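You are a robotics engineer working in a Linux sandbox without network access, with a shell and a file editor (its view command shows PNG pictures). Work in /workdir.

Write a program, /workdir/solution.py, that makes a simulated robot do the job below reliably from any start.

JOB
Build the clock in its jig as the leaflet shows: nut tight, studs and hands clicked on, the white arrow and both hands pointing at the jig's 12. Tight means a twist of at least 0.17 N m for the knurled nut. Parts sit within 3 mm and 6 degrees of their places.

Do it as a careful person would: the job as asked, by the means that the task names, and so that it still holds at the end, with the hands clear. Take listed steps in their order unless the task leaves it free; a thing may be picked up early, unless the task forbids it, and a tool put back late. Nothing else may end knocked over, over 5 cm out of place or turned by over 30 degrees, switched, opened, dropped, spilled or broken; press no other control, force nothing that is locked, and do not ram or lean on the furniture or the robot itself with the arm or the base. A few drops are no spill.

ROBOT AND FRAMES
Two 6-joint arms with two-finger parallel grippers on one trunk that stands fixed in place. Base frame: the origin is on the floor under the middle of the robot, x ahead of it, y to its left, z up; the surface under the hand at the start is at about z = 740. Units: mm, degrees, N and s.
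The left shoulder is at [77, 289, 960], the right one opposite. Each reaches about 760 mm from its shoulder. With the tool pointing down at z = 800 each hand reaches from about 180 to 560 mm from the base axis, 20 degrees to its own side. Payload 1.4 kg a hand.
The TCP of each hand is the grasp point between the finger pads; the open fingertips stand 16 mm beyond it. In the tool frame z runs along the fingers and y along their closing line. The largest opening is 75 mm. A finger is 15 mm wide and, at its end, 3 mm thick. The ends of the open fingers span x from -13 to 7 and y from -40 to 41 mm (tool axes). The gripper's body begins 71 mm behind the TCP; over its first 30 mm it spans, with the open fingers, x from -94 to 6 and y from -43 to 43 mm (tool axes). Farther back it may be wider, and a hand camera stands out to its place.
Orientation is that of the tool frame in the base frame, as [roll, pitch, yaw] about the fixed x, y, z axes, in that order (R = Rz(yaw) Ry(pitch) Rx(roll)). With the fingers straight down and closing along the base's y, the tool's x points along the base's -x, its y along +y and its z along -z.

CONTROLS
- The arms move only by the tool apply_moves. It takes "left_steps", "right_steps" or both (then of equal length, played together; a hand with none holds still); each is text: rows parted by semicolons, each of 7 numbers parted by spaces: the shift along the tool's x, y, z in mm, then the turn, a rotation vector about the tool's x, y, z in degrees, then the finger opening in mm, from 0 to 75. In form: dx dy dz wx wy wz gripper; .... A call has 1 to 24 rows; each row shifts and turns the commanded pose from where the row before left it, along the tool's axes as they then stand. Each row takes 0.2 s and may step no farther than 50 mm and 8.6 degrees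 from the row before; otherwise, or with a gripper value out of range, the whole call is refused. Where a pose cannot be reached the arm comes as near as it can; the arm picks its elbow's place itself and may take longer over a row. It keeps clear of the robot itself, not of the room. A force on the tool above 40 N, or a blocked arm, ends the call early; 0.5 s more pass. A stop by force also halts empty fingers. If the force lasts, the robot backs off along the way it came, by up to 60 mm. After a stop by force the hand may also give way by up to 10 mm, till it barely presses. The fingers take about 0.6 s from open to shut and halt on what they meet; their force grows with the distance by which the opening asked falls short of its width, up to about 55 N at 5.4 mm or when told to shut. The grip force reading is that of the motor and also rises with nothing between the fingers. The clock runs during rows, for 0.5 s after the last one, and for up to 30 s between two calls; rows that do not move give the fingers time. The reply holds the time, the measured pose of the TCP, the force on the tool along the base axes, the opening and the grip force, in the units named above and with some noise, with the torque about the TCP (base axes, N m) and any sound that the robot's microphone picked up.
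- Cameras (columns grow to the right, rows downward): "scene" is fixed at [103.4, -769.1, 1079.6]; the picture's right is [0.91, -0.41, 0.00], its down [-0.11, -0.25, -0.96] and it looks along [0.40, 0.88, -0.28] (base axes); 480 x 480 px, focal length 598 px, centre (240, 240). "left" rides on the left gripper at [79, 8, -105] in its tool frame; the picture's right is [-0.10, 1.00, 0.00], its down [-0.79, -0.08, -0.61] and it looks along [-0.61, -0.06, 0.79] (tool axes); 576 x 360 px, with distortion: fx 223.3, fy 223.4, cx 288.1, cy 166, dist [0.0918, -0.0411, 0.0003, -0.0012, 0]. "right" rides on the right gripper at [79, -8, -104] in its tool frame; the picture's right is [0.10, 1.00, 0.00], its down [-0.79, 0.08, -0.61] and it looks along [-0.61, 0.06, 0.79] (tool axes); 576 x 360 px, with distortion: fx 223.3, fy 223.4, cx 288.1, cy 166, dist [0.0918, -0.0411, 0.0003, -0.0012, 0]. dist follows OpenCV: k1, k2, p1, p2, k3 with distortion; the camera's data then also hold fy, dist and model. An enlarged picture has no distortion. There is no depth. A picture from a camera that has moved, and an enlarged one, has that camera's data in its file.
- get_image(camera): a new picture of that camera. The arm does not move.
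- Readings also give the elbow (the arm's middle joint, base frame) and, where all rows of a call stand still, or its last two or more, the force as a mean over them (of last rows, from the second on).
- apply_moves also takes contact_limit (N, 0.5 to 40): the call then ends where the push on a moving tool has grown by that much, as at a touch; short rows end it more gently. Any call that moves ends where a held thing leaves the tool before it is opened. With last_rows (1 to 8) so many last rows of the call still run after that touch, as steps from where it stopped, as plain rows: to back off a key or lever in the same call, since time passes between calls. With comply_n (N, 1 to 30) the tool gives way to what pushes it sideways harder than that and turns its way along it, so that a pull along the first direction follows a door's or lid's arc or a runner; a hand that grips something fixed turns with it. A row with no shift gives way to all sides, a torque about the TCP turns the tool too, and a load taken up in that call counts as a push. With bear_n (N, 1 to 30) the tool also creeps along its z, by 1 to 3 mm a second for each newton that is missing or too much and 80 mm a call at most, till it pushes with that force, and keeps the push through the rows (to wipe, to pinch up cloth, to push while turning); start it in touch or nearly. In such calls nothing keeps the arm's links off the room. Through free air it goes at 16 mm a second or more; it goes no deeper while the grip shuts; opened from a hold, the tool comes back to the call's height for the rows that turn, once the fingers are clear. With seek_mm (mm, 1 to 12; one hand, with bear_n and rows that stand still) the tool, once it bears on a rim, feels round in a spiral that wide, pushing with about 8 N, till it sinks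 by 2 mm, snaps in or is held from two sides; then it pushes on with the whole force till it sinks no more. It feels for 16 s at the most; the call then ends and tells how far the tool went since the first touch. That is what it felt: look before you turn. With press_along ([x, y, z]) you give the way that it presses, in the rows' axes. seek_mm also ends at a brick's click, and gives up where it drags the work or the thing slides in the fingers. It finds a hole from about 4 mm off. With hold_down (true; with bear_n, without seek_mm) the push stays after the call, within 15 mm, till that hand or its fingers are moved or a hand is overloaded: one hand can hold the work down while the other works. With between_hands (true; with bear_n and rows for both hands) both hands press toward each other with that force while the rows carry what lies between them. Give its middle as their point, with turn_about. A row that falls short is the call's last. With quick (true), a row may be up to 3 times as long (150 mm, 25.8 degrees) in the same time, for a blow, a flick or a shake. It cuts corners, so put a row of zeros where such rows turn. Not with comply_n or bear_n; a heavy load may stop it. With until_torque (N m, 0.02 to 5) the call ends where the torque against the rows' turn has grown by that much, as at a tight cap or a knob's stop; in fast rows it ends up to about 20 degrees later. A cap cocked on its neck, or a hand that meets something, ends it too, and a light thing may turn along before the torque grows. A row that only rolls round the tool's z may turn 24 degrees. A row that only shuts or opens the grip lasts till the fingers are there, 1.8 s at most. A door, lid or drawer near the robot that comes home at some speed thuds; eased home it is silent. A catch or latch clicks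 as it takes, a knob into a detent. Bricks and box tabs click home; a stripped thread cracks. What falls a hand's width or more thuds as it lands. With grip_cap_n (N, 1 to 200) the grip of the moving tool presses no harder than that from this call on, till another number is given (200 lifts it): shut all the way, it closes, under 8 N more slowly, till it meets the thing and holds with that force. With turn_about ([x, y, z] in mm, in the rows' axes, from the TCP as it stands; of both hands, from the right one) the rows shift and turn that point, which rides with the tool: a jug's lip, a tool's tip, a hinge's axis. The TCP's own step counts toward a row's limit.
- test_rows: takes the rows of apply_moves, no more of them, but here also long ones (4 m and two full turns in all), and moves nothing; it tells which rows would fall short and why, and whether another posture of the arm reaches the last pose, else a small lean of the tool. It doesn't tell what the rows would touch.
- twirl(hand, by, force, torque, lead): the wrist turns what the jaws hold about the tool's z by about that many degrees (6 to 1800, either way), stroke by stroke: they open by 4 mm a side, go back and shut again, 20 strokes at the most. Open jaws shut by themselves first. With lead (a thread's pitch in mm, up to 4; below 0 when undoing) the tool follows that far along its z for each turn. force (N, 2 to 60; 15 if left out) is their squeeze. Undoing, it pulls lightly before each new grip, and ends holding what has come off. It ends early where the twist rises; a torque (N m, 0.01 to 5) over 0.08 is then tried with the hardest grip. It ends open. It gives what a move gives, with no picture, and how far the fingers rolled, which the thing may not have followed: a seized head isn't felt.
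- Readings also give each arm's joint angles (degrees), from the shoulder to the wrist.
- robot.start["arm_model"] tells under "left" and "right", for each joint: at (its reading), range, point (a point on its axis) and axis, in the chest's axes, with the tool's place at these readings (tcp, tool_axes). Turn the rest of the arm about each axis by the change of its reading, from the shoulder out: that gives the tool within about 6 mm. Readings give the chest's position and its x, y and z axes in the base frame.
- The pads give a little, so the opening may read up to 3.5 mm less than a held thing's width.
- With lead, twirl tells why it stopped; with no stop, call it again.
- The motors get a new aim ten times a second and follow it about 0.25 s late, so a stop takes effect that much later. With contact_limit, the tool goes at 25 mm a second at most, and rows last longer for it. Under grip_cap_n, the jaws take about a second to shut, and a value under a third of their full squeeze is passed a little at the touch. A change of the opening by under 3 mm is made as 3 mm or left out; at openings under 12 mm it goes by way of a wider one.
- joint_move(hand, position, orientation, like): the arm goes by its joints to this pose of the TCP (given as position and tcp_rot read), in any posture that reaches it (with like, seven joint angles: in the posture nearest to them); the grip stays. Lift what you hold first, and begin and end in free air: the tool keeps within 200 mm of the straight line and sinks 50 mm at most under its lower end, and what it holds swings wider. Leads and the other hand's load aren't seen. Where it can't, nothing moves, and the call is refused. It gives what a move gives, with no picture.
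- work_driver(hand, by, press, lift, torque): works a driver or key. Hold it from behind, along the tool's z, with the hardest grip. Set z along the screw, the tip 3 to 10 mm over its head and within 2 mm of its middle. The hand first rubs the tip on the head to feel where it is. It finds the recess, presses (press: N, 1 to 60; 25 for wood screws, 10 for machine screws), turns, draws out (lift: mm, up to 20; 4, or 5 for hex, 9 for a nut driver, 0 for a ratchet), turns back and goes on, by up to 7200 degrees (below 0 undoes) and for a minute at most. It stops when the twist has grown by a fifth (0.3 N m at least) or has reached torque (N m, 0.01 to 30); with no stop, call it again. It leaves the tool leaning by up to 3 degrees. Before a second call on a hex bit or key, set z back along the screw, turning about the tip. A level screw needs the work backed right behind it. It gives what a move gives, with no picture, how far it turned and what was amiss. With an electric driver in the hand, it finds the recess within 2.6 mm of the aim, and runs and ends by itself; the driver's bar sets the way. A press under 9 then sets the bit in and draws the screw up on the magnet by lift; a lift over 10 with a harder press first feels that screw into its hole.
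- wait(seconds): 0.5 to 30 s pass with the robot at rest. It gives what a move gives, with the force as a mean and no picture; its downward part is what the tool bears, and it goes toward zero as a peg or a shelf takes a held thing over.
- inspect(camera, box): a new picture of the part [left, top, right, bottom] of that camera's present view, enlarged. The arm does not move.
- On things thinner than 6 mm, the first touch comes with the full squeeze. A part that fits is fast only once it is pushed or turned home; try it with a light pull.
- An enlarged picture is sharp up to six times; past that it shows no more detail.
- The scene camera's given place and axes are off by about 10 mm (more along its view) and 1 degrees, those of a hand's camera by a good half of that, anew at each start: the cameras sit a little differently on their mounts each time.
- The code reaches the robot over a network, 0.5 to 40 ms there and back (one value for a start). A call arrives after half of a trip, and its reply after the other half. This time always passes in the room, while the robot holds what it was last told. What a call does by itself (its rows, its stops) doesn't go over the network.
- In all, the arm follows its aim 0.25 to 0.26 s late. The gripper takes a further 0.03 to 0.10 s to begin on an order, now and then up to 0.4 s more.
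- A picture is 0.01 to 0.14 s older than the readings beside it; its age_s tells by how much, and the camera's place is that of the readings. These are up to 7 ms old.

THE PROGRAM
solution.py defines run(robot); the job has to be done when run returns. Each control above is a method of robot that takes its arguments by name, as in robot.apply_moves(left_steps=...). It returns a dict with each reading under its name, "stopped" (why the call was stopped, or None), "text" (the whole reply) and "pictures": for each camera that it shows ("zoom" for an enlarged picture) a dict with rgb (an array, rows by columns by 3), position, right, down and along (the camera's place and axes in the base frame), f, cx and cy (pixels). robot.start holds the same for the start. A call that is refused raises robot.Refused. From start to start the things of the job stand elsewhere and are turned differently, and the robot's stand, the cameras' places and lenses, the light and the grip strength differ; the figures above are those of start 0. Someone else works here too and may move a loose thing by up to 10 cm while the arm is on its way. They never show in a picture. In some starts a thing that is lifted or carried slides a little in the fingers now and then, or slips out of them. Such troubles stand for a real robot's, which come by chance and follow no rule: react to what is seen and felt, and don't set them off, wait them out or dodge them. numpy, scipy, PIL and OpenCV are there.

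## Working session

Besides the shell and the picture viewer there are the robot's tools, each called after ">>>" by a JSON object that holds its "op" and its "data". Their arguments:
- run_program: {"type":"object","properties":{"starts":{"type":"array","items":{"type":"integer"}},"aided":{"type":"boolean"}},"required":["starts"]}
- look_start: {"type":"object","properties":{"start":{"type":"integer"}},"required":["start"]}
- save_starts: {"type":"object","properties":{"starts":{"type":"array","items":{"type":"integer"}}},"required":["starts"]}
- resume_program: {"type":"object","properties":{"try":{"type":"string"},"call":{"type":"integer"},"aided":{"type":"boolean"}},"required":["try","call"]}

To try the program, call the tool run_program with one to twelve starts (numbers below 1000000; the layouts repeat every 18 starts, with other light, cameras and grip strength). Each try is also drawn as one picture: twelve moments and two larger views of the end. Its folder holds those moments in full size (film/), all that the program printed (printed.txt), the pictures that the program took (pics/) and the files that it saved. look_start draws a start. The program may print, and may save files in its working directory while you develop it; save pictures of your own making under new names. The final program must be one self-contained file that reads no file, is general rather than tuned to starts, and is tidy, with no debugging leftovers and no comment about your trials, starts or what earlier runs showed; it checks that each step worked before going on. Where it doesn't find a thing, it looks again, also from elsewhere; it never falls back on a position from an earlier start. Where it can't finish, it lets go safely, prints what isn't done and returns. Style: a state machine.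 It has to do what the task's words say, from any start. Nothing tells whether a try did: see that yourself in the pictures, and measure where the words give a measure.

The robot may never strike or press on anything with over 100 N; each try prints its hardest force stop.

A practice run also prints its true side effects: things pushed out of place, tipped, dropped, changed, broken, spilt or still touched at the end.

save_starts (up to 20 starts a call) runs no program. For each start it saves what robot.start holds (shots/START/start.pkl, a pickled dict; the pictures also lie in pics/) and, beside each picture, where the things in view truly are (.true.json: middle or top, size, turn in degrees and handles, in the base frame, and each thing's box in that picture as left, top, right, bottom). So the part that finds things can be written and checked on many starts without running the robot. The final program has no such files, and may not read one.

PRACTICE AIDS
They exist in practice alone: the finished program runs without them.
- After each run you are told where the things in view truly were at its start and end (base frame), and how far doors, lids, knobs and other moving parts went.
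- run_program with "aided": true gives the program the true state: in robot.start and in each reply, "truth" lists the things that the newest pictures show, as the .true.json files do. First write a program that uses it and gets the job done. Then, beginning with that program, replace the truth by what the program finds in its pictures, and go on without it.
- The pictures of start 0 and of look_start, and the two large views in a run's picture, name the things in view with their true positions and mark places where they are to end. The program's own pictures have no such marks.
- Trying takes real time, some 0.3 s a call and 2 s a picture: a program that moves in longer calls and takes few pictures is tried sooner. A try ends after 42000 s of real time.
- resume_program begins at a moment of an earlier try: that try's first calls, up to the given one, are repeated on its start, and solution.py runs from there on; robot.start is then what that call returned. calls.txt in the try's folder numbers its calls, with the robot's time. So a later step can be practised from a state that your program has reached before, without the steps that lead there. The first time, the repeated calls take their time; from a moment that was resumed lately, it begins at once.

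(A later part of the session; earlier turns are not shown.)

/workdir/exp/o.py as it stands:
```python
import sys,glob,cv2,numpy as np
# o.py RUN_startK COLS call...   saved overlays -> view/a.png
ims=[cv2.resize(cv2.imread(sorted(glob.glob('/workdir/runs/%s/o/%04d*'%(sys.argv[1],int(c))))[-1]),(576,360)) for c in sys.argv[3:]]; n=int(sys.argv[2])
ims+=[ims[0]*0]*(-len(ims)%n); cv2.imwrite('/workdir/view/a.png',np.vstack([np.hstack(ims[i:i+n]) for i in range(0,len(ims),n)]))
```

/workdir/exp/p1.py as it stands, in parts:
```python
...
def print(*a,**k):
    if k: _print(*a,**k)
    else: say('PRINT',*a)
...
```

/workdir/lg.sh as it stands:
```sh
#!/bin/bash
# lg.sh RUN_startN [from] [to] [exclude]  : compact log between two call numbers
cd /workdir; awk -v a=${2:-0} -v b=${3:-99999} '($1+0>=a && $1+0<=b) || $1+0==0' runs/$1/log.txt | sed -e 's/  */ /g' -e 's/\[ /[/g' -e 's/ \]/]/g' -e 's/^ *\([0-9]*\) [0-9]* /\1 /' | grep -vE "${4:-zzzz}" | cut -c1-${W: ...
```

```bash
cd /workdir && ./lg.sh 070_start74 1337 1690 | cut -c1-210 | head -190
```

```text
0 == checkpoint STATE SURVEY real 0 cpu 1
1337 == checkpoint install hour stud real 3131 cpu 114
1337 plan hour stud [354.3 -123.3 745.7] y-44 l90 r@[354. -123. 746.] h136 t10 > r@[425. 30. 746.] h60 t10 > r@[425. 30. 746.] h60 t45 > r@[417. -172. 757.] h-50 t-35 tra
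1342 recognise hour stud True 0.70/0.61/1.00 [354.8 -123. 745.6] y134 l90.0
1342 plan hour stud [354.8 -123. 745.6] y-44 l90 r@[355. -123. 746.] h136 t10 > r@[425. 30. 746.] h60 t10 > r@[425. 30. 746.] h60 t45 > r@[417. -172. 757.] h-50 t-35 tray
1342 LEG hour stud l90 r@[355. -123. 746.] h136 t10 > r@[425. 30. 746.] h60 t10 
1343 opening 26 r [357.9 -122.5 874.8] F [-0.64 -0.24 -0.09] gap 26.8
1346 reach r [-0.3 0.3 -0.3] F [0. -0.9 -0.2] gap 26.8
1347 see look HOUR_STUD 0.69/1.00 [355.7 -122.2 745.1] yaw -161.5 lean 90.0
1349 reach r [-0.2 0.1 0.1] F [-0.2 -0.2 -1.2] gap 26.8
1350 see look HOUR_STUD 0.65/1.00 [355.8 -121.9 745.5] yaw 83.9 lean 90.0
1351 LOWER 4.3 r [362. -127.9 757.7] F [-2.1 -1.8 5.4] gap 26.8
1352 opening 0 r [363.1 -127.4 757.8] F [-1.56 -0.88 5.39] gap 10.9
1356 see look HOUR_STUD 0.75/0.42 [428.2 31.3 787.] yaw 75.8 lean 90.4
1356 held vs plan [0.6 0.1 2.2] [0. 0.8 -0.]
1358 reach r [-0.6 -0.1 -1.5] F [0.2 0.9 -0.4] gap 10.9
1359 LOWER 1.2 r [-0.1 0.7 -0.8] F [-2.8 -2.9 2.5] gap 10.9
1361 opening 26 r [419.6 24.3 759.3] F [0.89 1.21 0.56] gap 25.9
1362 plan hour stud [424.4 31.6 746.3] y-120 l90 r@[424. 32. 746.] h60 t45 > r@[417. -172. 757.] h-50 t-35 tray > l@[417. -172. 757.] h-50 t35 tray > l@[652. 257. 788.] h
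1365 recognise hour stud True 0.67/0.58/1.00 [425.3 31.2 746.1] y60 l90.0
1365 plan hour stud [425.3 31.2 746.1] y-120 l90 r@[425. 31. 746.] h60 t45 > r@[417. -172. 757.] h-50 t-35 tray > l@[417. -172. 757.] h-50 t35 tray > l@[652. 257. 788.] h
1365 LEG hour stud l90 r@[425. 31. 746.] h60 t45 > r@[417. -172. 757.] h-50 t-35 tray
1366 opening 26 r [408. 10.4 873.9] F [-1.14 -1.19 -0.27] gap 26.0
1369 reach r [-1.2 -1.5 -2.6] F [0.1 0.4 0.8] gap 26.0
1370 see look HOUR_STUD 0.69/1.00 [424.7 31.4 746.6] yaw 55.8 lean 90.1
1373 reach r [-1. -0.8 0.2] F [-0.5 -1.1 -0.4] gap 26.0
1374 see look HOUR_STUD 0.60/0.92 [425.1 31.1 746.8] yaw 23.1 lean 90.1
1375 LOWER 3.0 r [415.7 17.2 757.1] F [-1.8 -2.9 5.5] gap 26.0
1376 opening 0 r [417.4 17. 757.2] F [-1.23 -1.03 2.7] gap 10.7
1381 reach r [-1.2 0.1 -1.] F [0.6 -0.1 -0.1] gap 10.7
1382 see look HOUR_STUD 0.80/0.41 [414.1 -170.4 773.1] yaw 130.5 lean 10.6
1382 held vs plan [0.7 -0. 0.7] [-0.1 -0.7 -0.1]
1383 see refit TRAY 0.90/0.48 [459.5 -104.4 741.1] yaw 0.5 lean 0.0
1384 reach r [0.2 -0.2 -0.7] F [-0.8 0.3 -0.5] gap 10.7
1385 LOWER 5.4 r [-0.2 -0.6 3.8] F [-0.6 0.4 3.3] gap 10.7
1386 see look HOUR_STUD 0.71/0.44 [418.8 -164.7 762.] yaw 130.2 lean 9.7
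1386 held vs plan [0.5 0. 1.] [-0.2 -0.6 -0.1]
1387 see refit TRAY 0.89/0.45 [458.3 -103.7 739.7] yaw 0.7 lean 0.2
1387 SEEN [0.4 -1. 5.1] 
1388 TOUCH [0. 0. -0.]
1389 reach r [0.1 0.1 -0.6] F [-2.3 -0.1 -1.] gap 10.7
1390 see look HOUR_STUD 0.79/0.40 [415.6 -170.2 773.8] yaw 130.3 lean 10.8
1390 held vs plan [0.9 0. 0.5] [-0.1 -0.5 0.]
1391 see refit TRAY 0.90/0.48 [458.4 -102.8 740.8] yaw 0.8 lean 0.1
1393 reach r [0.4 0.8 -1.5] F [-0.3 -1. -0.4] gap 10.7
1394 LOWER 6.0 r [-0.2 0.9 4.6] F [-2.7 0.2 2.] gap 10.7
1395 see look HOUR_STUD 0.74/0.43 [414.3 -167.8 762.2] yaw 130.2 lean 9.8
1395 held vs plan [0.7 0.1 0.7] [-0.2 -0.9 0.]
1396 see refit TRAY 0.88/0.45 [458.1 -103.5 739.7] yaw 0.7 lean 0.2
1396 SEEN [-0.1 1.6 5.4] 
1397 stir r [0.1 -2. -3.9] F [0.6 -0.5 0.6] gap 10.7
1398 see look HOUR_STUD 0.78/0.42 [414.8 -170.7 758.2] yaw 130.6 lean 11.0
1398 held vs plan [0.8 0.1 0.5] [-0.3 -0.8 0.1]
1399 see refit TRAY 0.88/0.44 [458.8 -103.9 740.2] yaw 0.7 lean 0.1
1399 SEEN [-0.2 -1.1 1.] 
1399 FELT hour stud True
1401 opening 26 r [420.2 -176.5 776.9] F [0.71 -0.11 -0.36] gap 25.7
1402 plan hour stud [414.9 -170.7 759.3] y-229 l0 l@[415. -171. 759.] h-50 t46 > l@[652. 257. 788.] h-10 t35 face
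1408 recognise hour stud True 0.67/0.48/0.94 [406.8 -171.2 756.5] y161 l0.0
1408 plan hour stud [406.8 -171.2 756.5] y-199 l0 l@[407. -171. 757.] h-49 t35 > l@[652. 257. 788.] h-10 t35 face
1408 LEG hour stud l0 l@[407. -171. 757.] h-49 t35 > l@[652. 257. 788.] h-10 t35 face
1409 opening 26 l [353.1 -144.9 879.7] F [-0.13 0.41 -0.27] gap 25.9
1412 reach l [-1.1 0.2 -4.6] F [-0.5 1.3 -0.9] gap 25.9
1413 see look HOUR_STUD 0.62/0.86 [407. -169.6 756.2] yaw 161.0 lean 0.1
1415 reach l [-0.9 0.7 -0.8] F [-3. 3.3 0.] gap 25.9
1416 see look HOUR_STUD 0.60/0.64 [406.3 -170.7 755.9] yaw 161.0 lean 0.1
1417 >> apply_moves stopped in row 1 (left hand): the force on the tool passed its limit at 79 N (the readings are from after the stop); the commanded pose is now the mea
1418 PRINT Trying again: the left arm was stopped: stopped in row 1 (left hand): the force on the tool passed its limit at 79 N (the readings are from after the stop); th
1420 opening 26 l [398.5 -173. 790.1] F [-1.79 2. -0.04] gap 26.0
1421 plan hour stud [406.3 -170.7 755.9] y-199 l0 l@[406. -171. 756.] h-89 t35 > l@[652. 257. 788.] h-10 t35 face
1424 recognise hour stud False 0.02/0.05/0.69 [406.3 -170.8 755.9] y161 l0.0
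1427 recognise hour stud False 0.02/0.04/0.76 [411.8 -187.2 755.9] y161 l0.0
1440 recognise hour stud True 0.60/0.46/1.00 [532.9 36.6 747.7] y-92 l80.0
1451 recognise hour stud True 0.66/0.54/1.00 [540.1 -373.6 745.5] y-137 l90.0
1451 plan hour stud [540.1 -373.6 745.5] y41 l90 r@[540. -374. 745.] h41 t10 > r@[545. -135. 755.] h120 t10 > l@[545. -135. 755.] h-60 t45 > l@[414. -38. 757.] h-139 t-35
1454 recognise hour stud True 0.64/0.46/1.00 [542.4 -371.8 745.3] y-136 l90.0
1454 plan hour stud [542.4 -371.8 745.3] y42 l90 r@[542. -372. 745.] h42 t10 > r@[545. -135. 755.] h120 t10 > l@[545. -135. 755.] h-60 t45 > l@[414. -38. 757.] h-139 t-35
1454 LEG hour stud l90 r@[542. -372. 745.] h42 t10 > r@[545. -135. 755.] h120 t10 
1455 opening 26 r [530.6 -349.9 873.4] F [1.97 -0.21 0.27] gap 26.8
1458 reach r [-3. 0.9 -1.3] F [-2.6 0.5 -0.6] gap 26.8
1459 see look HOUR_STUD 0.61/1.00 [541.8 -371.7 744.3] yaw -165.3 lean 90.1
1461 reach r [-0. 0.4 -0.9] F [-0.2 0.6 -0.2] gap 26.8
1462 see look HOUR_STUD 0.51/1.00 [542.6 -372. 744.5] yaw -153.5 lean 90.2
1463 LOWER 3.6 r [547.1 -367.5 756.] F [-2.2 -0.4 4.1] gap 26.8
1464 opening 0 r [546.3 -367.2 756.] F [-1.78 0.45 3.09] gap 10.8
1468 see look HOUR_STUD 0.76/0.57 [545.3 -138.2 794.9] yaw -60.8 lean 94.0
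1468 held vs plan [0.5 0. 1.4] [-0. 3.5 -0.]
1469 reach r [0.6 0.7 1.6] F [1. 0.6 0.2] gap 10.8
1470 LOWER 1.2 r [-1. -0.7 -0.8] F [1.4 0.4 4.] gap 10.8
1472 opening 26 r [539.3 -133.1 767.8] F [2.52 0.89 1.82] gap 25.9
1473 plan hour stud [544.4 -135.7 755.3] y120 l90 l@[544. -136. 755.] h-60 t45 > l@[414. -38. 757.] h-139 t-35 tray > l@[414. -38. 757.] h-39 t35 tray > l@[652. 257. 788.
1480 recognise hour stud False 0.40/0.20/1.00 [534.5 -144. 760.5] y-48 l139.9
1483 recognise hour stud False 0.33/0.11/1.00 [524.3 -124.4 758.7] y-48 l144.9
1491 recognise hour stud True 0.71/0.58/1.00 [531.2 -115.5 754.4] y-49 l90.0
1493 plan hour stud [531.2 -115.5 754.4] y-73 l90 r@[531. -115. 754.] h17 t10 > r@[545. -135. 755.] h-60 t10 > r@[545. -135. 755.] h30 t45 > r@[415. -126. 757.] h101 t-35
1496 recognise hour stud True 0.62/0.52/0.98 [529. -109.3 753.9] y131 l90.0
1496 plan hour stud [529. -109.3 753.9] y-74 l90 r@[529. -109. 754.] h16 t10 > r@[545. -135. 755.] h-60 t10 > r@[545. -135. 755.] h30 t45 > r@[415. -126. 757.] h101 t-35 
1496 LEG hour stud l90 r@[529. -109. 754.] h16 t10 > r@[545. -135. 755.] h-60 t10 
1497 opening 26 r [497.8 -112.3 883.8] F [-0.55 -0.15 -0.22] gap 25.9
1500 reach r [-1.5 -0.3 -1.1] F [0.1 0.4 -0.7] gap 25.9
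1501 see look HOUR_STUD 0.65/0.96 [530.5 -111. 749.9] yaw 96.5 lean 90.1
1502 reach r [-0.9 -0.8 -1.1] F [-2.8 -0.5 -0.9] gap 25.9
1503 see look HOUR_STUD 0.62/0.69 [530.6 -112. 749.1] yaw 113.0 lean 90.0
1504 LOWER 0.2 r [531. -116.5 757.3] F [-4.4 -1.2 0.5] gap 25.7
1505 opening 0 r [531.4 -116.6 757.7] F [1.24 0.75 2.78] gap 14.5
1509 see look HOUR_STUD 0.86/0.44 [540. -133.4 794.9] yaw 98.2 lean 90.2
1509 held vs plan [-1.1 -4.2 -2.2] [-0.1 0. 0.6]
1510 reach r [1.3 -0.3 -2.4] F [3.3 0.7 -0.3] gap 14.5
1511 LOWER 3.8 r [3. 1.2 1.7] F [-1.9 -1.1 1.7] gap 14.4
1513 opening 26 r [545.6 -133.9 767.5] F [3.7 1.45 0.41] gap 26.4
1514 plan hour stud [548.6 -133.4 760.7] y-150 l90 r@[549. -133. 761.] h30 t46 > r@[415. -126. 757.] h101 t-35 tray > l@[415. -126. 757.] h-49 t35 tray > l@[652. 257. 788
1517 recognise hour stud True 0.72/0.64/1.00 [545.4 -136.7 760.5] y26 l91.0
1517 plan hour stud [545.4 -136.7 760.5] y-149 l90 r@[545. -137. 760.] h31 t46 > r@[415. -126. 757.] h101 t-35 tray > l@[415. -126. 757.] h-49 t35 tray > l@[652. 257. 788
1517 LEG hour stud l91 r@[545. -137. 760.] h31 t46 > r@[415. -126. 757.] h101 t-35 tray
1518 opening 26 r [527.5 -144. 836.] F [0.39 0.33 -0.18] gap 26.0
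1521 reach r [-1.6 -1.2 -1.4] F [0.7 1.2 -0.3] gap 26.0
1522 see look HOUR_STUD 0.38/1.00 [545.1 -136. 758.7] yaw 25.1 lean 91.0
1522 PRINT Trying again: the hour stud has moved.
1524 opening 26 r [530.3 -146. 791.2] F [0.76 -0.02 0.06] gap 26.0
1525 plan hour stud [545.4 -136.7 760.5] y-149 l90 r@[545. -137. 760.] h31 t46 > r@[415. -126. 757.] h101 t-35 tray > l@[415. -126. 757.] h-49 t35 tray > l@[652. 257. 788
1528 recognise hour stud True 0.73/0.66/1.00 [544.2 -134.2 760.2] y26 l91.0
1528 plan hour stud [544.2 -134.2 760.2] y-149 l90 r@[544. -134. 760.] h31 t46 > r@[415. -126. 757.] h101 t-35 tray > l@[415. -126. 757.] h-49 t35 tray > l@[652. 257. 788
1528 LEG hour stud l91 r@[544. -134. 760.] h31 t46 > r@[415. -126. 757.] h101 t-35 tray
1529 opening 26 r [528. -136.6 853.4] F [-0.56 -0.15 -0.07] gap 26.0
1532 reach r [-1. 0. -1.2] F [-0.4 -0.9 0.1] gap 26.0
1533 see look HOUR_STUD 0.38/1.00 [544.9 -135.3 758.6] yaw 25.8 lean 91.0
1533 PRINT Trying again: the hour stud has moved.
1535 opening 26 r [529.2 -142.4 791.] F [0.13 0.12 0.19] gap 26.0
1536 plan hour stud [544.2 -134.2 760.2] y-149 l90 r@[544. -134. 760.] h31 t11 > r@[425. 30. 746.] h60 t10 > r@[425. 30. 746.] h60 t45 > r@[415. -126. 757.] h101 t-35 tra
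1539 recognise hour stud True 0.71/0.61/1.00 [542. -133.4 760.1] y25 l91.0
1539 plan hour stud [542. -133.4 760.1] y-149 l90 r@[542. -133. 760.] h31 t11 > r@[425. 30. 746.] h60 t10 > r@[425. 30. 746.] h60 t45 > r@[415. -126. 757.] h101 t-35 tray
1539 LEG hour stud l91 r@[542. -133. 760.] h31 t11 > r@[425. 30. 746.] h60 t10 
1540 opening 26 r [523.6 -126.4 854.3] F [-0.37 -0.26 -0.17] gap 26.5
1543 reach r [-1.3 -0. -1.9] F [-1.3 -0.6 0.1] gap 26.5
1544 see look HOUR_STUD 0.71/1.00 [544. -135.8 758.] yaw 24.2 lean 91.0
1545 reach r [0.6 -0.3 1.1] F [0.2 -0.7 0.] gap 26.5
1546 see look HOUR_STUD 0.63/1.00 [544.2 -135.7 757.2] yaw 27.6 lean 91.0
1547 LOWER 8.9 r [538.8 -139.3 774.] F [-3.6 0. 3.5] gap 26.4
1548 >> apply_moves stopped in row 2 (right hand): the held thing left the tool; the commanded pose is now the measured one
1549 PRINT Trying again: the right arm was stopped: stopped in row 2 (right hand): the held thing left the tool; the commanded pose is now the measured one.
1551 opening 26 r [541.7 -141.2 779.4] F [-0.24 -0.05 -0.09] gap 26.0
1552 plan hour stud [544.2 -135.7 757.2] y-149 l90 r@[544. -136. 757.] h31 t46 > r@[415. -126. 757.] h101 t-35 tray > l@[415. -126. 757.] h-49 t35 tray > l@[652. 257. 788
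1555 recognise hour stud True 0.76/0.71/1.00 [547.9 -138.5 757.1] y25 l91.0
1555 plan hour stud [547.9 -138.5 757.1] y-149 l90 r@[548. -139. 757.] h31 t46 > r@[415. -126. 757.] h101 t-35 tray > l@[415. -126. 757.] h-49 t35 tray > l@[652. 257. 788
1555 LEG hour stud l91 r@[548. -139. 757.] h31 t46 > r@[415. -126. 757.] h101 t-35 tray
1556 opening 26 r [510.2 -157.9 867.9] F [-0.02 -0.03 -0.05] gap 25.5
1559 reach r [-1.6 0.9 -1.3] F [0. 0.4 0.] gap 25.5
1560 see look HOUR_STUD 0.76/1.00 [547.7 -138.5 754.7] yaw 24.5 lean 91.0
1566 reach r [1.5 0.3 3.] F [0.9 0.1 0.6] gap 25.5
1567 see look HOUR_STUD 0.79/0.87 [548.1 -139.2 754.7] yaw 21.1 lean 90.9
1568 LOWER 10.3 r [540.7 -145. 772.] F [-1.4 -0.7 3.8] gap 25.5
1569 opening 0 r [538.7 -143.7 770.2] F [-1.2 -0.22 3.48] gap 0.0
1569 PRINT Trying again: the fingers missed the hour stud.
1571 opening 26 r [534.3 -141.2 769.1] F [-0.01 0.14 0.25] gap 26.0
1572 plan hour stud [548.1 -139.2 754.7] y-149 l90 r@[548. -139. 755.] h121 t10 > r@[425. 30. 746.] h120 t10 > r@[425. 30. 746.] h30 t45 > r@[415. -126. 757.] h101 t-35 t
1575 recognise hour stud False 0.27/0.09/1.00 [536.5 -154.7 755.] y132 l90.0
1578 recognise hour stud False 0.41/0.17/1.00 [527. -144.1 755.3] y-48 l50.0
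1582 recognise hour stud True 0.67/0.52/1.00 [546.4 -63.3 754.9] y-168 l90.0
1584 plan hour stud [546.4 -63.3 754.9] y165 l90 l@[546. -63. 755.] h-15 t45 > l@[414. -38. 757.] h-139 t-35 tray > l@[414. -38. 757.] h-39 t35 tray > l@[652. 257. 788.] 
1590 recognise hour stud True 0.58/0.46/1.00 [545.1 -57.2 754.1] y-14 l90.0
1590 plan hour stud [545.1 -57.2 754.1] y167 l90 l@[545. -57. 754.] h-13 t45 > l@[414. -38. 757.] h-139 t-35 tray > l@[414. -38. 757.] h-39 t35 tray > l@[652. 257. 788.] 
1590 LEG hour stud l90 l@[545. -57. 754.] h-13 t45 > l@[414. -38. 757.] h-139 t-35 tray
1591 opening 26 l [465.1 -50.5 863.9] F [-0.12 0.15 -0.12] gap 25.6
1594 reach l [-3.1 0.5 -3.2] F [-0.1 0.2 0.4] gap 25.6
1595 see look HOUR_STUD 0.37/0.76 [545.2 -57.5 751.9] yaw -19.0 lean 90.0
1595 PRINT Trying again: the hour stud has moved.
1597 opening 26 l [527. -52.6 783.4] F [0.38 -0.28 -0.11] gap 25.6
1598 plan hour stud [545.1 -57.2 754.1] y167 l90 l@[545. -57. 754.] h-13 t45 > l@[414. -38. 757.] h-139 t-35 tray > l@[414. -38. 757.] h-39 t35 tray > l@[652. 257. 788.] 
1601 recognise hour stud True 0.64/0.50/0.96 [547.6 -54.4 753.6] y-18 l90.0
1601 plan hour stud [547.6 -54.4 753.6] y164 l90 l@[548. -54. 754.] h-16 t45 > l@[414. -38. 757.] h-139 t-35 tray > l@[414. -38. 757.] h-39 t35 tray > l@[652. 257. 788.] 
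1601 LEG hour stud l90 l@[548. -54. 754.] h-16 t45 > l@[414. -38. 757.] h-139 t-35 tray
1602 opening 26 l [484.9 -25.7 868.8] F [-0.88 0.76 -0.21] gap 26.4
1605 reach l [-0.5 0.6 -1.5] F [-0.9 0.4 0.2] gap 26.4
1606 see look HOUR_STUD 0.31/0.94 [547.1 -56.5 751.8] yaw -16.2 lean 90.0
1606 PRINT Trying again: the hour stud has moved.
1608 opening 26 l [531.6 -49.6 784.6] F [-0.78 0.38 0.07] gap 26.4
1609 PRINT HOUR_STUDS: no grasp brings the hour stud to its place.
1611 opening 38 l [528. -47.1 805.4] F [0.13 -0.05 -0.31] gap 38.4
1617 opening 75 r [229.9 -472.7 989.5] F [-0.04 -0.06 0.11] gap 74.8
1621 see discover TRAY 0.36/0.88 [569.1 -249. 740.2] yaw 29.0 lean 1.6
1622 see discover TRAY 0.25/0.91 [569.9 -249.3 741.2] yaw 29.8 lean 2.2
1625 see discover TRAY 0.47/0.57 [583.5 -243.1 735.1] yaw 30.7 lean 2.0
1626 see discover TRAY 0.29/0.61 [586. -243. 732.] yaw 32.4 lean 1.9
1629 see discover TRAY 0.42/0.48 [556.9 165. 739.4] yaw 1.4 lean 1.7
1630 see discover TRAY 0.28/0.48 [559.7 168.3 736.8] yaw 1.7 lean 3.5
1633 see discover TRAY 0.31/0.72 [575.1 94.5 744.] yaw 28.2 lean 1.5
1634 see discover TRAY 0.18/0.57 [574.2 93.5 747.9] yaw 28.6 lean 2.2
1637 see discover TRAY 0.42/0.81 [577.7 -248.1 737.1] yaw 29.3 lean 2.0
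1638 see discover TRAY 0.29/0.82 [579.2 -247.6 735.5] yaw 30.6 lean 2.4
1641 see discover TRAY 0.51/0.28 [608.2 244.8 733.4] yaw 3.2 lean 2.5
```

```bash
cd /workdir && python3 exp/o.py 070_start74 2 1399 1408 1416 1424 1621 1629; grep -E "^ *1417" runs/070_start74/log.txt | cut -c1-600; sed -n 1415,1420p runs/070_start74/calls.txt
```

```text
1417  2409    >> apply_moves stopped in row 1 (left hand): the force on the tool passed its limit at 79 N (the readings are from after the stop); the commanded pose is now the measured one
1415 2408.0 s apply_moves
1416 2408.0 s inspect
1417 2409.2 s apply_moves
1418 2410.0 s joint_move
1419 2410.7 s apply_moves
1420 2412.0 s apply_moves
```

View /workdir/view/a.png

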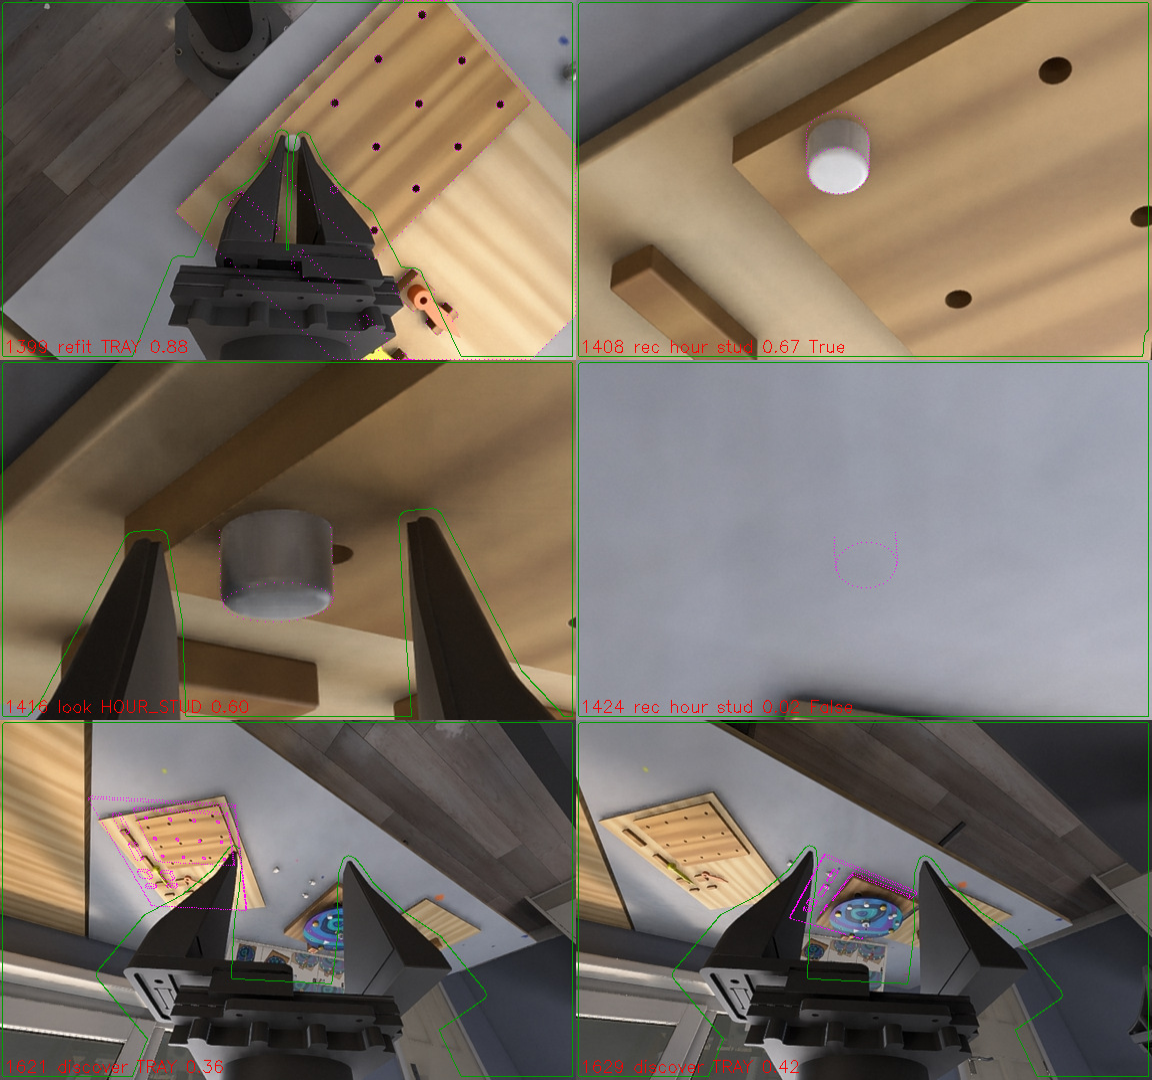

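```bash
cd /workdir && ./lg.sh 070_start67 1140 1200 | cut -c1-200; ./lg.sh 070_start72 1005 1065 | cut -c1-200; python3 exp/o.py 070_start74 2 1395 1398 1413 1416
```

```text
0 == checkpoint STATE SURVEY real 0 cpu 1
1140 opening 0 l [270.4 -116.6 775.9] F [0.59 -1.37 -0.18] gap 10.4
1144 reach l [-1.9 -0. -0.8] F [0.5 -0.2 -0.4] gap 10.4
1145 see look HOUR_STUD 0.48/0.39 [468.4 254.8 804.8] yaw 157.0 lean 0.9
1146 see look HOUR_STUD 0.52/0.39 [468.6 254.9 804.9] yaw 157.0 lean 0.5
1146 held vs plan [0.1 0. -1.1] [0. 0.5 -0.1]
1147 see refit ? 0.85/0.51 [423.2 182.8 783.] yaw -92.9 lean 0.2
1149 reach l [-0.3 0.5 -0.8] F [-0.9 -0.8 -0.4] gap 10.4
1150 LOWER 1.2 l [-0.6 0.7 -0.4] F [-1.7 0.3 1.6] gap 10.4
1151 see look HOUR_STUD 0.62/0.32 [468.4 253.8 788.8] yaw 157.3 lean 0.9
1151 held vs plan [-0.2 -0. -1.] [0. 1. -0.1]
1152 see refit ? 0.85/0.44 [422.8 183.4 782.5] yaw -92.6 lean 0.1
1152 SEEN [-0.1 -0.4 0.3] 
1152 FELT hour stud True
1153 settle press [0 0 -7] l [-0.6 0.9 -0.6] F [1.4 -0.9 7.3] gap 10.4
1154 settle press [0 0 -11] l [-1. 0.8 -1.4] F [-0.8 0. 9.9] gap 10.4
1155 settle press [0 0 -15] l [-1.2 0.6 -2.] F [0. -0.6 15.2] gap 10.4
1156 >> apply_moves heard: snap
1156 settle press [0 0 -19] l [-1.2 1. -3.2] F [-0.2 -0.6 16.4] gap 10.4
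1159 opening 26 l [469.6 252.4 808.4] F [-1.71 0.36 -0.35] gap 26.3
1160 == checkpoint install hour stud real 2695 cpu 114
1160 plan True hour stud [180.4 -145.8 744.8] y104 l90 r@[180. -146. 745.] h14 t-15 > r@[365. -75. 755.] h30 t-10 > l@[365. -75. 755.] h-60 t50 > l@[497. 222. 788.] h87 t
1160 plan hour stud [180.4 -145.8 744.8] y104 l90 r@[180. -146. 745.] h14 t-15 > r@[365. -75. 755.] h30 t-10 > l@[365. -75. 755.] h-60 t50 > l@[497. 222. 788.] h87 t-40 f
1165 recognise hour stud True 0.57/0.35/1.00 [179.7 -145.5 744.1] y-78 l90.0
1165 plan True hour stud [179.7 -145.5 744.1] y104 l90 r@[180. -145. 744.] h14 t-10 > r@[365. -75. 755.] h30 t-10 > l@[365. -75. 755.] h-60 t50 > l@[497. 222. 788.] h87 t
1165 plan hour stud [179.7 -145.5 744.1] y104 l90 r@[180. -145. 744.] h14 t-10 > r@[365. -75. 755.] h30 t-10 > l@[365. -75. 755.] h-60 t50 > l@[497. 222. 788.] h87 t-40 f
1165 LEG hour stud l90 r@[180. -145. 744.] h14 t-10 > r@[365. -75. 755.] h30 t-10 
1166 opening 26 r [216.1 -112.8 865.6] F [0.05 -0.03 0.03] gap 27.0
1169 reach r [-1. -0.5 -1.] F [-0.2 -0.9 -0.7] gap 27.0
1170 see look HOUR_STUD 0.00/0.00 [179.7 -145.5 744.1] yaw -77.7 lean 90.0
1176 >> apply_moves stopped in row 9 (right hand): the force on the tool passed its limit at 55 N (the readings are from after the stop); the commanded pose is now the me
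1177 PRINT Trying again: the right arm was stopped: stopped in row 9 (right hand): the force on the tool passed its limit at 55 N (the readings are from after the stop); 
1179 opening 26 r [189.6 -137.9 767.] F [5.68 -0.27 16.79] gap 27.4
1180 plan True hour stud [179.7 -145.5 744.1] y104 l90 r@[180. -145. 744.] h14 t-10 > r@[365. -75. 755.] h30 t-10 > l@[365. -75. 755.] h-60 t50 > l@[497. 222. 788.] h87 t
1180 plan hour stud [179.7 -145.5 744.1] y104 l90 r@[180. -145. 744.] h14 t-10 > r@[365. -75. 755.] h30 t-10 > l@[365. -75. 755.] h-60 t50 > l@[497. 222. 788.] h87 t-40 f
1183 recognise hour stud True 0.52/0.41/1.00 [181.1 -144.6 744.1] y-77 l90.0
1183 plan True hour stud [181.1 -144.6 744.1] y104 l90 r@[181. -145. 744.] h-6 t-15 > r@[365. -75. 755.] h10 t-10 > l@[365. -75. 755.] h-60 t50 > l@[497. 222. 788.] h87 t
1183 plan hour stud [181.1 -144.6 744.1] y104 l90 r@[181. -145. 744.] h-6 t-15 > r@[365. -75. 755.] h10 t-10 > l@[365. -75. 755.] h-60 t50 > l@[497. 222. 788.] h87 t-40 f
1183 LEG hour stud l90 r@[181. -145. 744.] h-6 t-15 > r@[365. -75. 755.] h10 t-10 
1184 opening 26 r [179.4 -159.6 907.5] F [0.14 0.24 -0.05] gap 27.0
1188 reach r [0.1 -0.3 -0.8] F [0.2 -0.4 0.2] gap 27.0
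1189 see look HOUR_STUD 0.00/0.00 [181.1 -144.6 744.1] yaw -77.3 lean 90.0
1195 reach r [-0.7 -0.8 2.] F [0.1 -1.9 4.2] gap 27.0
1196 see look HOUR_STUD 0.00/0.00 [181.1 -144.6 744.1] yaw -77.3 lean 90.0
1197 opening 0 r [180.2 -139.3 758.5] F [-0.26 -0.58 3.83] gap 15.5
0 == checkpoint STATE SURVEY real 0 cpu 0
1005 reach l [-0. 0.6 -0.2] F [-1.4 2.5 -0.6] gap 26.0
1006 see look HOUR_STUD 0.69/0.91 [411.8 -162.1 756.8] yaw 0.5 lean 0.0
1008 reach l [0.3 -1. -1.1] F [1. -1.6 -0.1] gap 26.0
1009 see look HOUR_STUD 0.61/0.88 [412.5 -162.6 756.9] yaw 0.5 lean 0.0
1010 opening 0 l [410.1 -160.3 776.1] F [1.65 -2.67 0.31] gap 10.7
1014 reach l [-1.6 0.5 -1.5] F [-1. 0.3 -0.1] gap 10.7
1015 see look HOUR_STUD 0.65/0.50 [423.3 181.7 803.9] yaw 30.5 lean 0.3
1015 held vs plan [-1.2 -0. -0.6] [-0.1 -0.6 -0.1]
1016 see refit ? 0.86/0.68 [498.1 140.6 783.2] yaw 0.5 lean 0.1
1017 reach l [-0.7 0.1 -1.1] F [-0.9 0.1 0.1] gap 10.7
1018 LOWER 4.8 l [-1.4 0. 3.2] F [-1.5 0.1 5.5] gap 10.7
1019 see look HOUR_STUD 0.65/0.54 [423.7 181.8 792.2] yaw 30.2 lean 0.8
1019 held vs plan [-1.2 -0.1 -0.4] [-0.1 -0. -0.1]
1020 see refit ? 0.84/0.65 [497.8 140.3 782.] yaw 0.4 lean 0.1
1020 SEEN [1. 0.5 4.3] 
1021 stir l [0.4 -0.4 -2.9] F [2.4 0.4 -0.3] gap 10.7
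1022 see look HOUR_STUD 0.65/0.42 [425.5 181.6 789.1] yaw 30.1 lean 1.9
1022 held vs plan [-1.1 -0.1 -0.5] [-0. 1.1 -0.1]
1023 see refit ? 0.84/0.63 [498. 141.6 782.9] yaw 0.9 lean 0.1
1023 SEEN [-1. 0.4 0.4] 
1023 FELT hour stud True
1024 settle press [0 0 -7] l [0. -0.1 -1.] F [-0.5 0.3 4.4] gap 10.7
1025 >> apply_moves heard: snap
1025 settle press [0 0 -11] l [-0.4 -1.2 -2.9] F [-0.2 0.6 10.8] gap 10.7
1028 opening 26 l [422.6 182.7 807.7] F [-0.9 0.4 -0.19] gap 25.8
1029 == checkpoint install hour stud real 2446 cpu 99
1029 plan hour stud [321.5 -163.3 757.] y0 l0 l@[322. -163. 757.] h-60 t15 > l@[539. 215. 788.] h-9 t15 face
1032 recognise hour stud True 0.72/0.62/1.00 [323.1 -161.8 757.1] y120 l0.0
1032 plan hour stud [323.1 -161.8 757.1] y-240 l0 l@[323. -162. 757.] h-60 t15 > l@[539. 215. 788.] h-9 t15 face
1032 LEG hour stud l0 l@[323. -162. 757.] h-60 t15 > l@[539. 215. 788.] h-9 t15 face
1033 opening 26 l [304.7 -144.3 840.1] F [0.07 -0.17 0.03] gap 26.9
1036 reach l [-0.5 -0.5 -0.8] F [-0.2 2.2 0.1] gap 26.9
1037 see look HOUR_STUD 0.69/0.96 [323.8 -160.5 756.9] yaw 120.0 lean 0.0
1038 reach l [-0.2 -0.7 1.1] F [0.6 -1.1 1.] gap 26.9
1039 see look HOUR_STUD 0.62/0.92 [324.2 -160.7 756.9] yaw 120.0 lean 0.0
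1040 >> apply_moves stopped in row 1 (left hand): the force on the tool passed its limit at 40 N (the readings are from after the stop); the commanded pose is now the mea
1041 PRINT Trying again: the left arm was stopped: stopped in row 1 (left hand): the force on the tool passed its limit at 40 N (the readings are from after the stop); th
1043 opening 26 l [322.2 -158.7 776.6] F [-0.25 0.55 -0.14] gap 25.6
1044 plan hour stud [324.2 -160.7 756.9] y-240 l0 l@[324. -161. 757.] h-110 t20 > l@[539. 215. 788.] h-9 t20 face
1047 recognise hour stud True 0.72/0.57/1.00 [323.1 -162.4 757.] y0 l0.0
1047 plan hour stud [323.1 -162.4 757.] y0 l0 l@[323. -162. 757.] h-110 t20 > l@[539. 215. 788.] h-9 t20 face
1047 LEG hour stud l0 l@[323. -162. 757.] h-110 t20 > l@[539. 215. 788.] h-9 t20 face
1048 opening 26 l [310.7 -143.1 842.8] F [-0.83 1.94 -0.29] gap 27.1
1051 reach l [0.7 0.3 -1.4] F [-2.6 4.1 -1.2] gap 27.1
1052 see look HOUR_STUD 0.67/0.93 [323.6 -161.6 756.7] yaw 0.3 lean 0.0
1054 reach l [-1.1 0.2 -1.4] F [1. 0.8 0.1] gap 27.1
1055 see look HOUR_STUD 0.59/0.90 [323.6 -162.4 756.9] yaw 0.3 lean 0.0
1056 opening 0 l [323.7 -159.7 775.8] F [-0.05 0.46 0.12] gap 10.9
1060 reach l [-0.2 0.3 -0.6] F [-0.5 0.1 0.4] gap 10.9
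1061 see look HOUR_STUD 0.61/0.48 [539.7 215.1 804.6] yaw 100.8 lean 0.5
1061 held vs plan [-1.2 0. -0.9] [0.1 -0.5 -0.1]
1062 see refit ? 0.83/0.45 [498.1 141.3 782.2] yaw 0.9 lean 0.2
1064 reach l [-0.1 -0.9 2.] F [1.2 -0.3 0.2] gap 10.9
1065 LOWER 5.1 l [-1.1 -0.4 3.5] F [-4.6 1.7 3.3] gap 10.9
```

View /workdir/view/a.png

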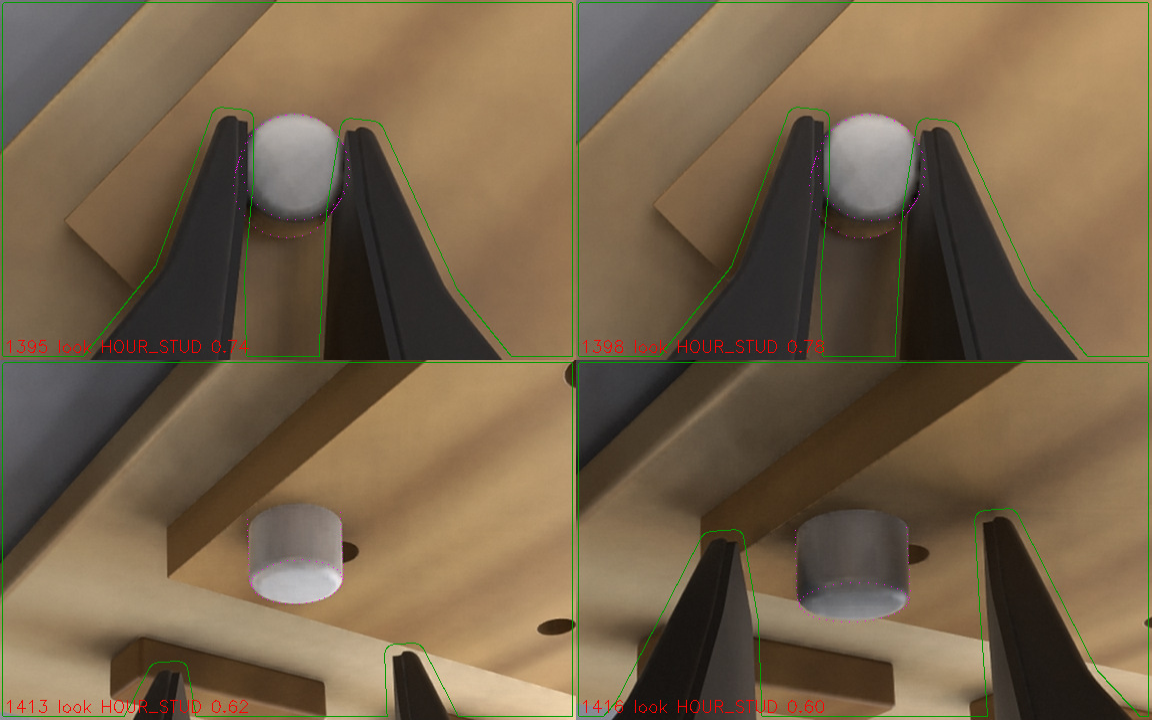

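```bash
cd /workdir && grep -h -B1 ">> apply_moves stopped.*force on the tool" runs/0[456]*/log.txt runs/070*/log.txt | grep -v "^--" | cut -c1-150 | tail -50; cat > exp/z2.py <<'EOF'
import re,glob,numpy as np
rows=[]
for f in glob.glob('/workdir/runs/068_*/log.txt')+glob.glob('/workdir/runs/070_*/log.txt'):
    for l in open(f):
        m=re.match(r'\s*(\d+)\s+\d+\s+reach (.) \[(.*?)\] F \[(.*?)\]',l)
        if m:
            miss,F=(np.array(m[i].split(),float) for i in (3,4))
            rows.append((F@miss/(np.linalg.norm(miss)+1e-9),np.linalg.norm(F),f[14:25],m[1],m[2],miss,F))
rows.sort(key=lambda r:-r[0]); print(len(rows))
for r in rows[:14]: print(*[round(x,1) if isinstance(x,float) else x for x in r])
print(np.percentile([r[1] for r in rows],[50,90,99,99.9]))
EOF
python3 exp/z2.py
```

```text
1170  1971    see look HOUR_STUD 0.00/0.00 [ 179.7 -145.5  744.1] yaw -77.7 lean 90.0
1176  1988    >> apply_moves stopped in row 9 (right hand): the force on the tool passed its limit at 55 N (the readings are from after the stop); the
1039  1745    see look HOUR_STUD 0.62/0.92 [ 324.2 -160.7  756.9] yaw 120.0 lean 0.0
1040  1746    >> apply_moves stopped in row 1 (left hand): the force on the tool passed its limit at 40 N (the readings are from after the stop); the 
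1416  2408    see look HOUR_STUD 0.60/0.64 [ 406.3 -170.7  755.9] yaw 161.0 lean 0.1
1417  2409    >> apply_moves stopped in row 1 (left hand): the force on the tool passed its limit at 79 N (the readings are from after the stop); the 
3541
6.2 6.8 070_start74 1014 l [ 0.7 -0.4 -0.4] [ 5.1 -4.4 -0.6]
5.5 6.3 070_start76 1001 r [-1.1 -0.1 -0.4] [-5.8 -2.5  0.4]
5.5 5.9 070_start71 657 l [-1.1 -0.2 -0.2] [-5.7  1.2 -0.9]
5.3 6.6 068_start59 879 l [-0.9  0.1  0.4] [-5.9  2.8 -0.9]
5.0 5.6 070_start66 1747 l [-1.6 -0.5  0. ] [-5.5  0.8 -0.6]
4.9 5.9 068_start64 1849 l [ 0.2 -0.2  2.7] [-2.3  1.7  5.2]
4.7 5.6 070_start71 751 l [-1.   0.8 -0.8] [-5.4  1.1 -1.1]
4.7 5.1 070_start68 846 l [-2.  -0.3 -1.3] [-5.  -0.9 -0.7]
4.6 6.9 070_start72 828 r [ 1.6 -0.2  1.9] [-0.8 -2.5  6.4]
4.5 5.8 070_start72 581 l [-1.7  0.9 -2.5] [-4.9  2.7 -1.4]
4.5 4.9 068_start61 574 l [-1.8  0.9  0. ] [-4.6  0.8 -1.6]
4.4 6.7 070_start75 570 r [-3.  -0.1 -3.4] [-5.5 -3.7 -0.9]
4.3 4.6 070_start67 1195 r [-0.7 -0.8  2. ] [ 0.1 -1.9  4.2]
4.3 4.7 070_start66 1085 r [-0.2 -1.8  0.1] [-2.  -4.2 -0.8]
[1.33041347 3.23419233 5.75273539 7.17874391]
```

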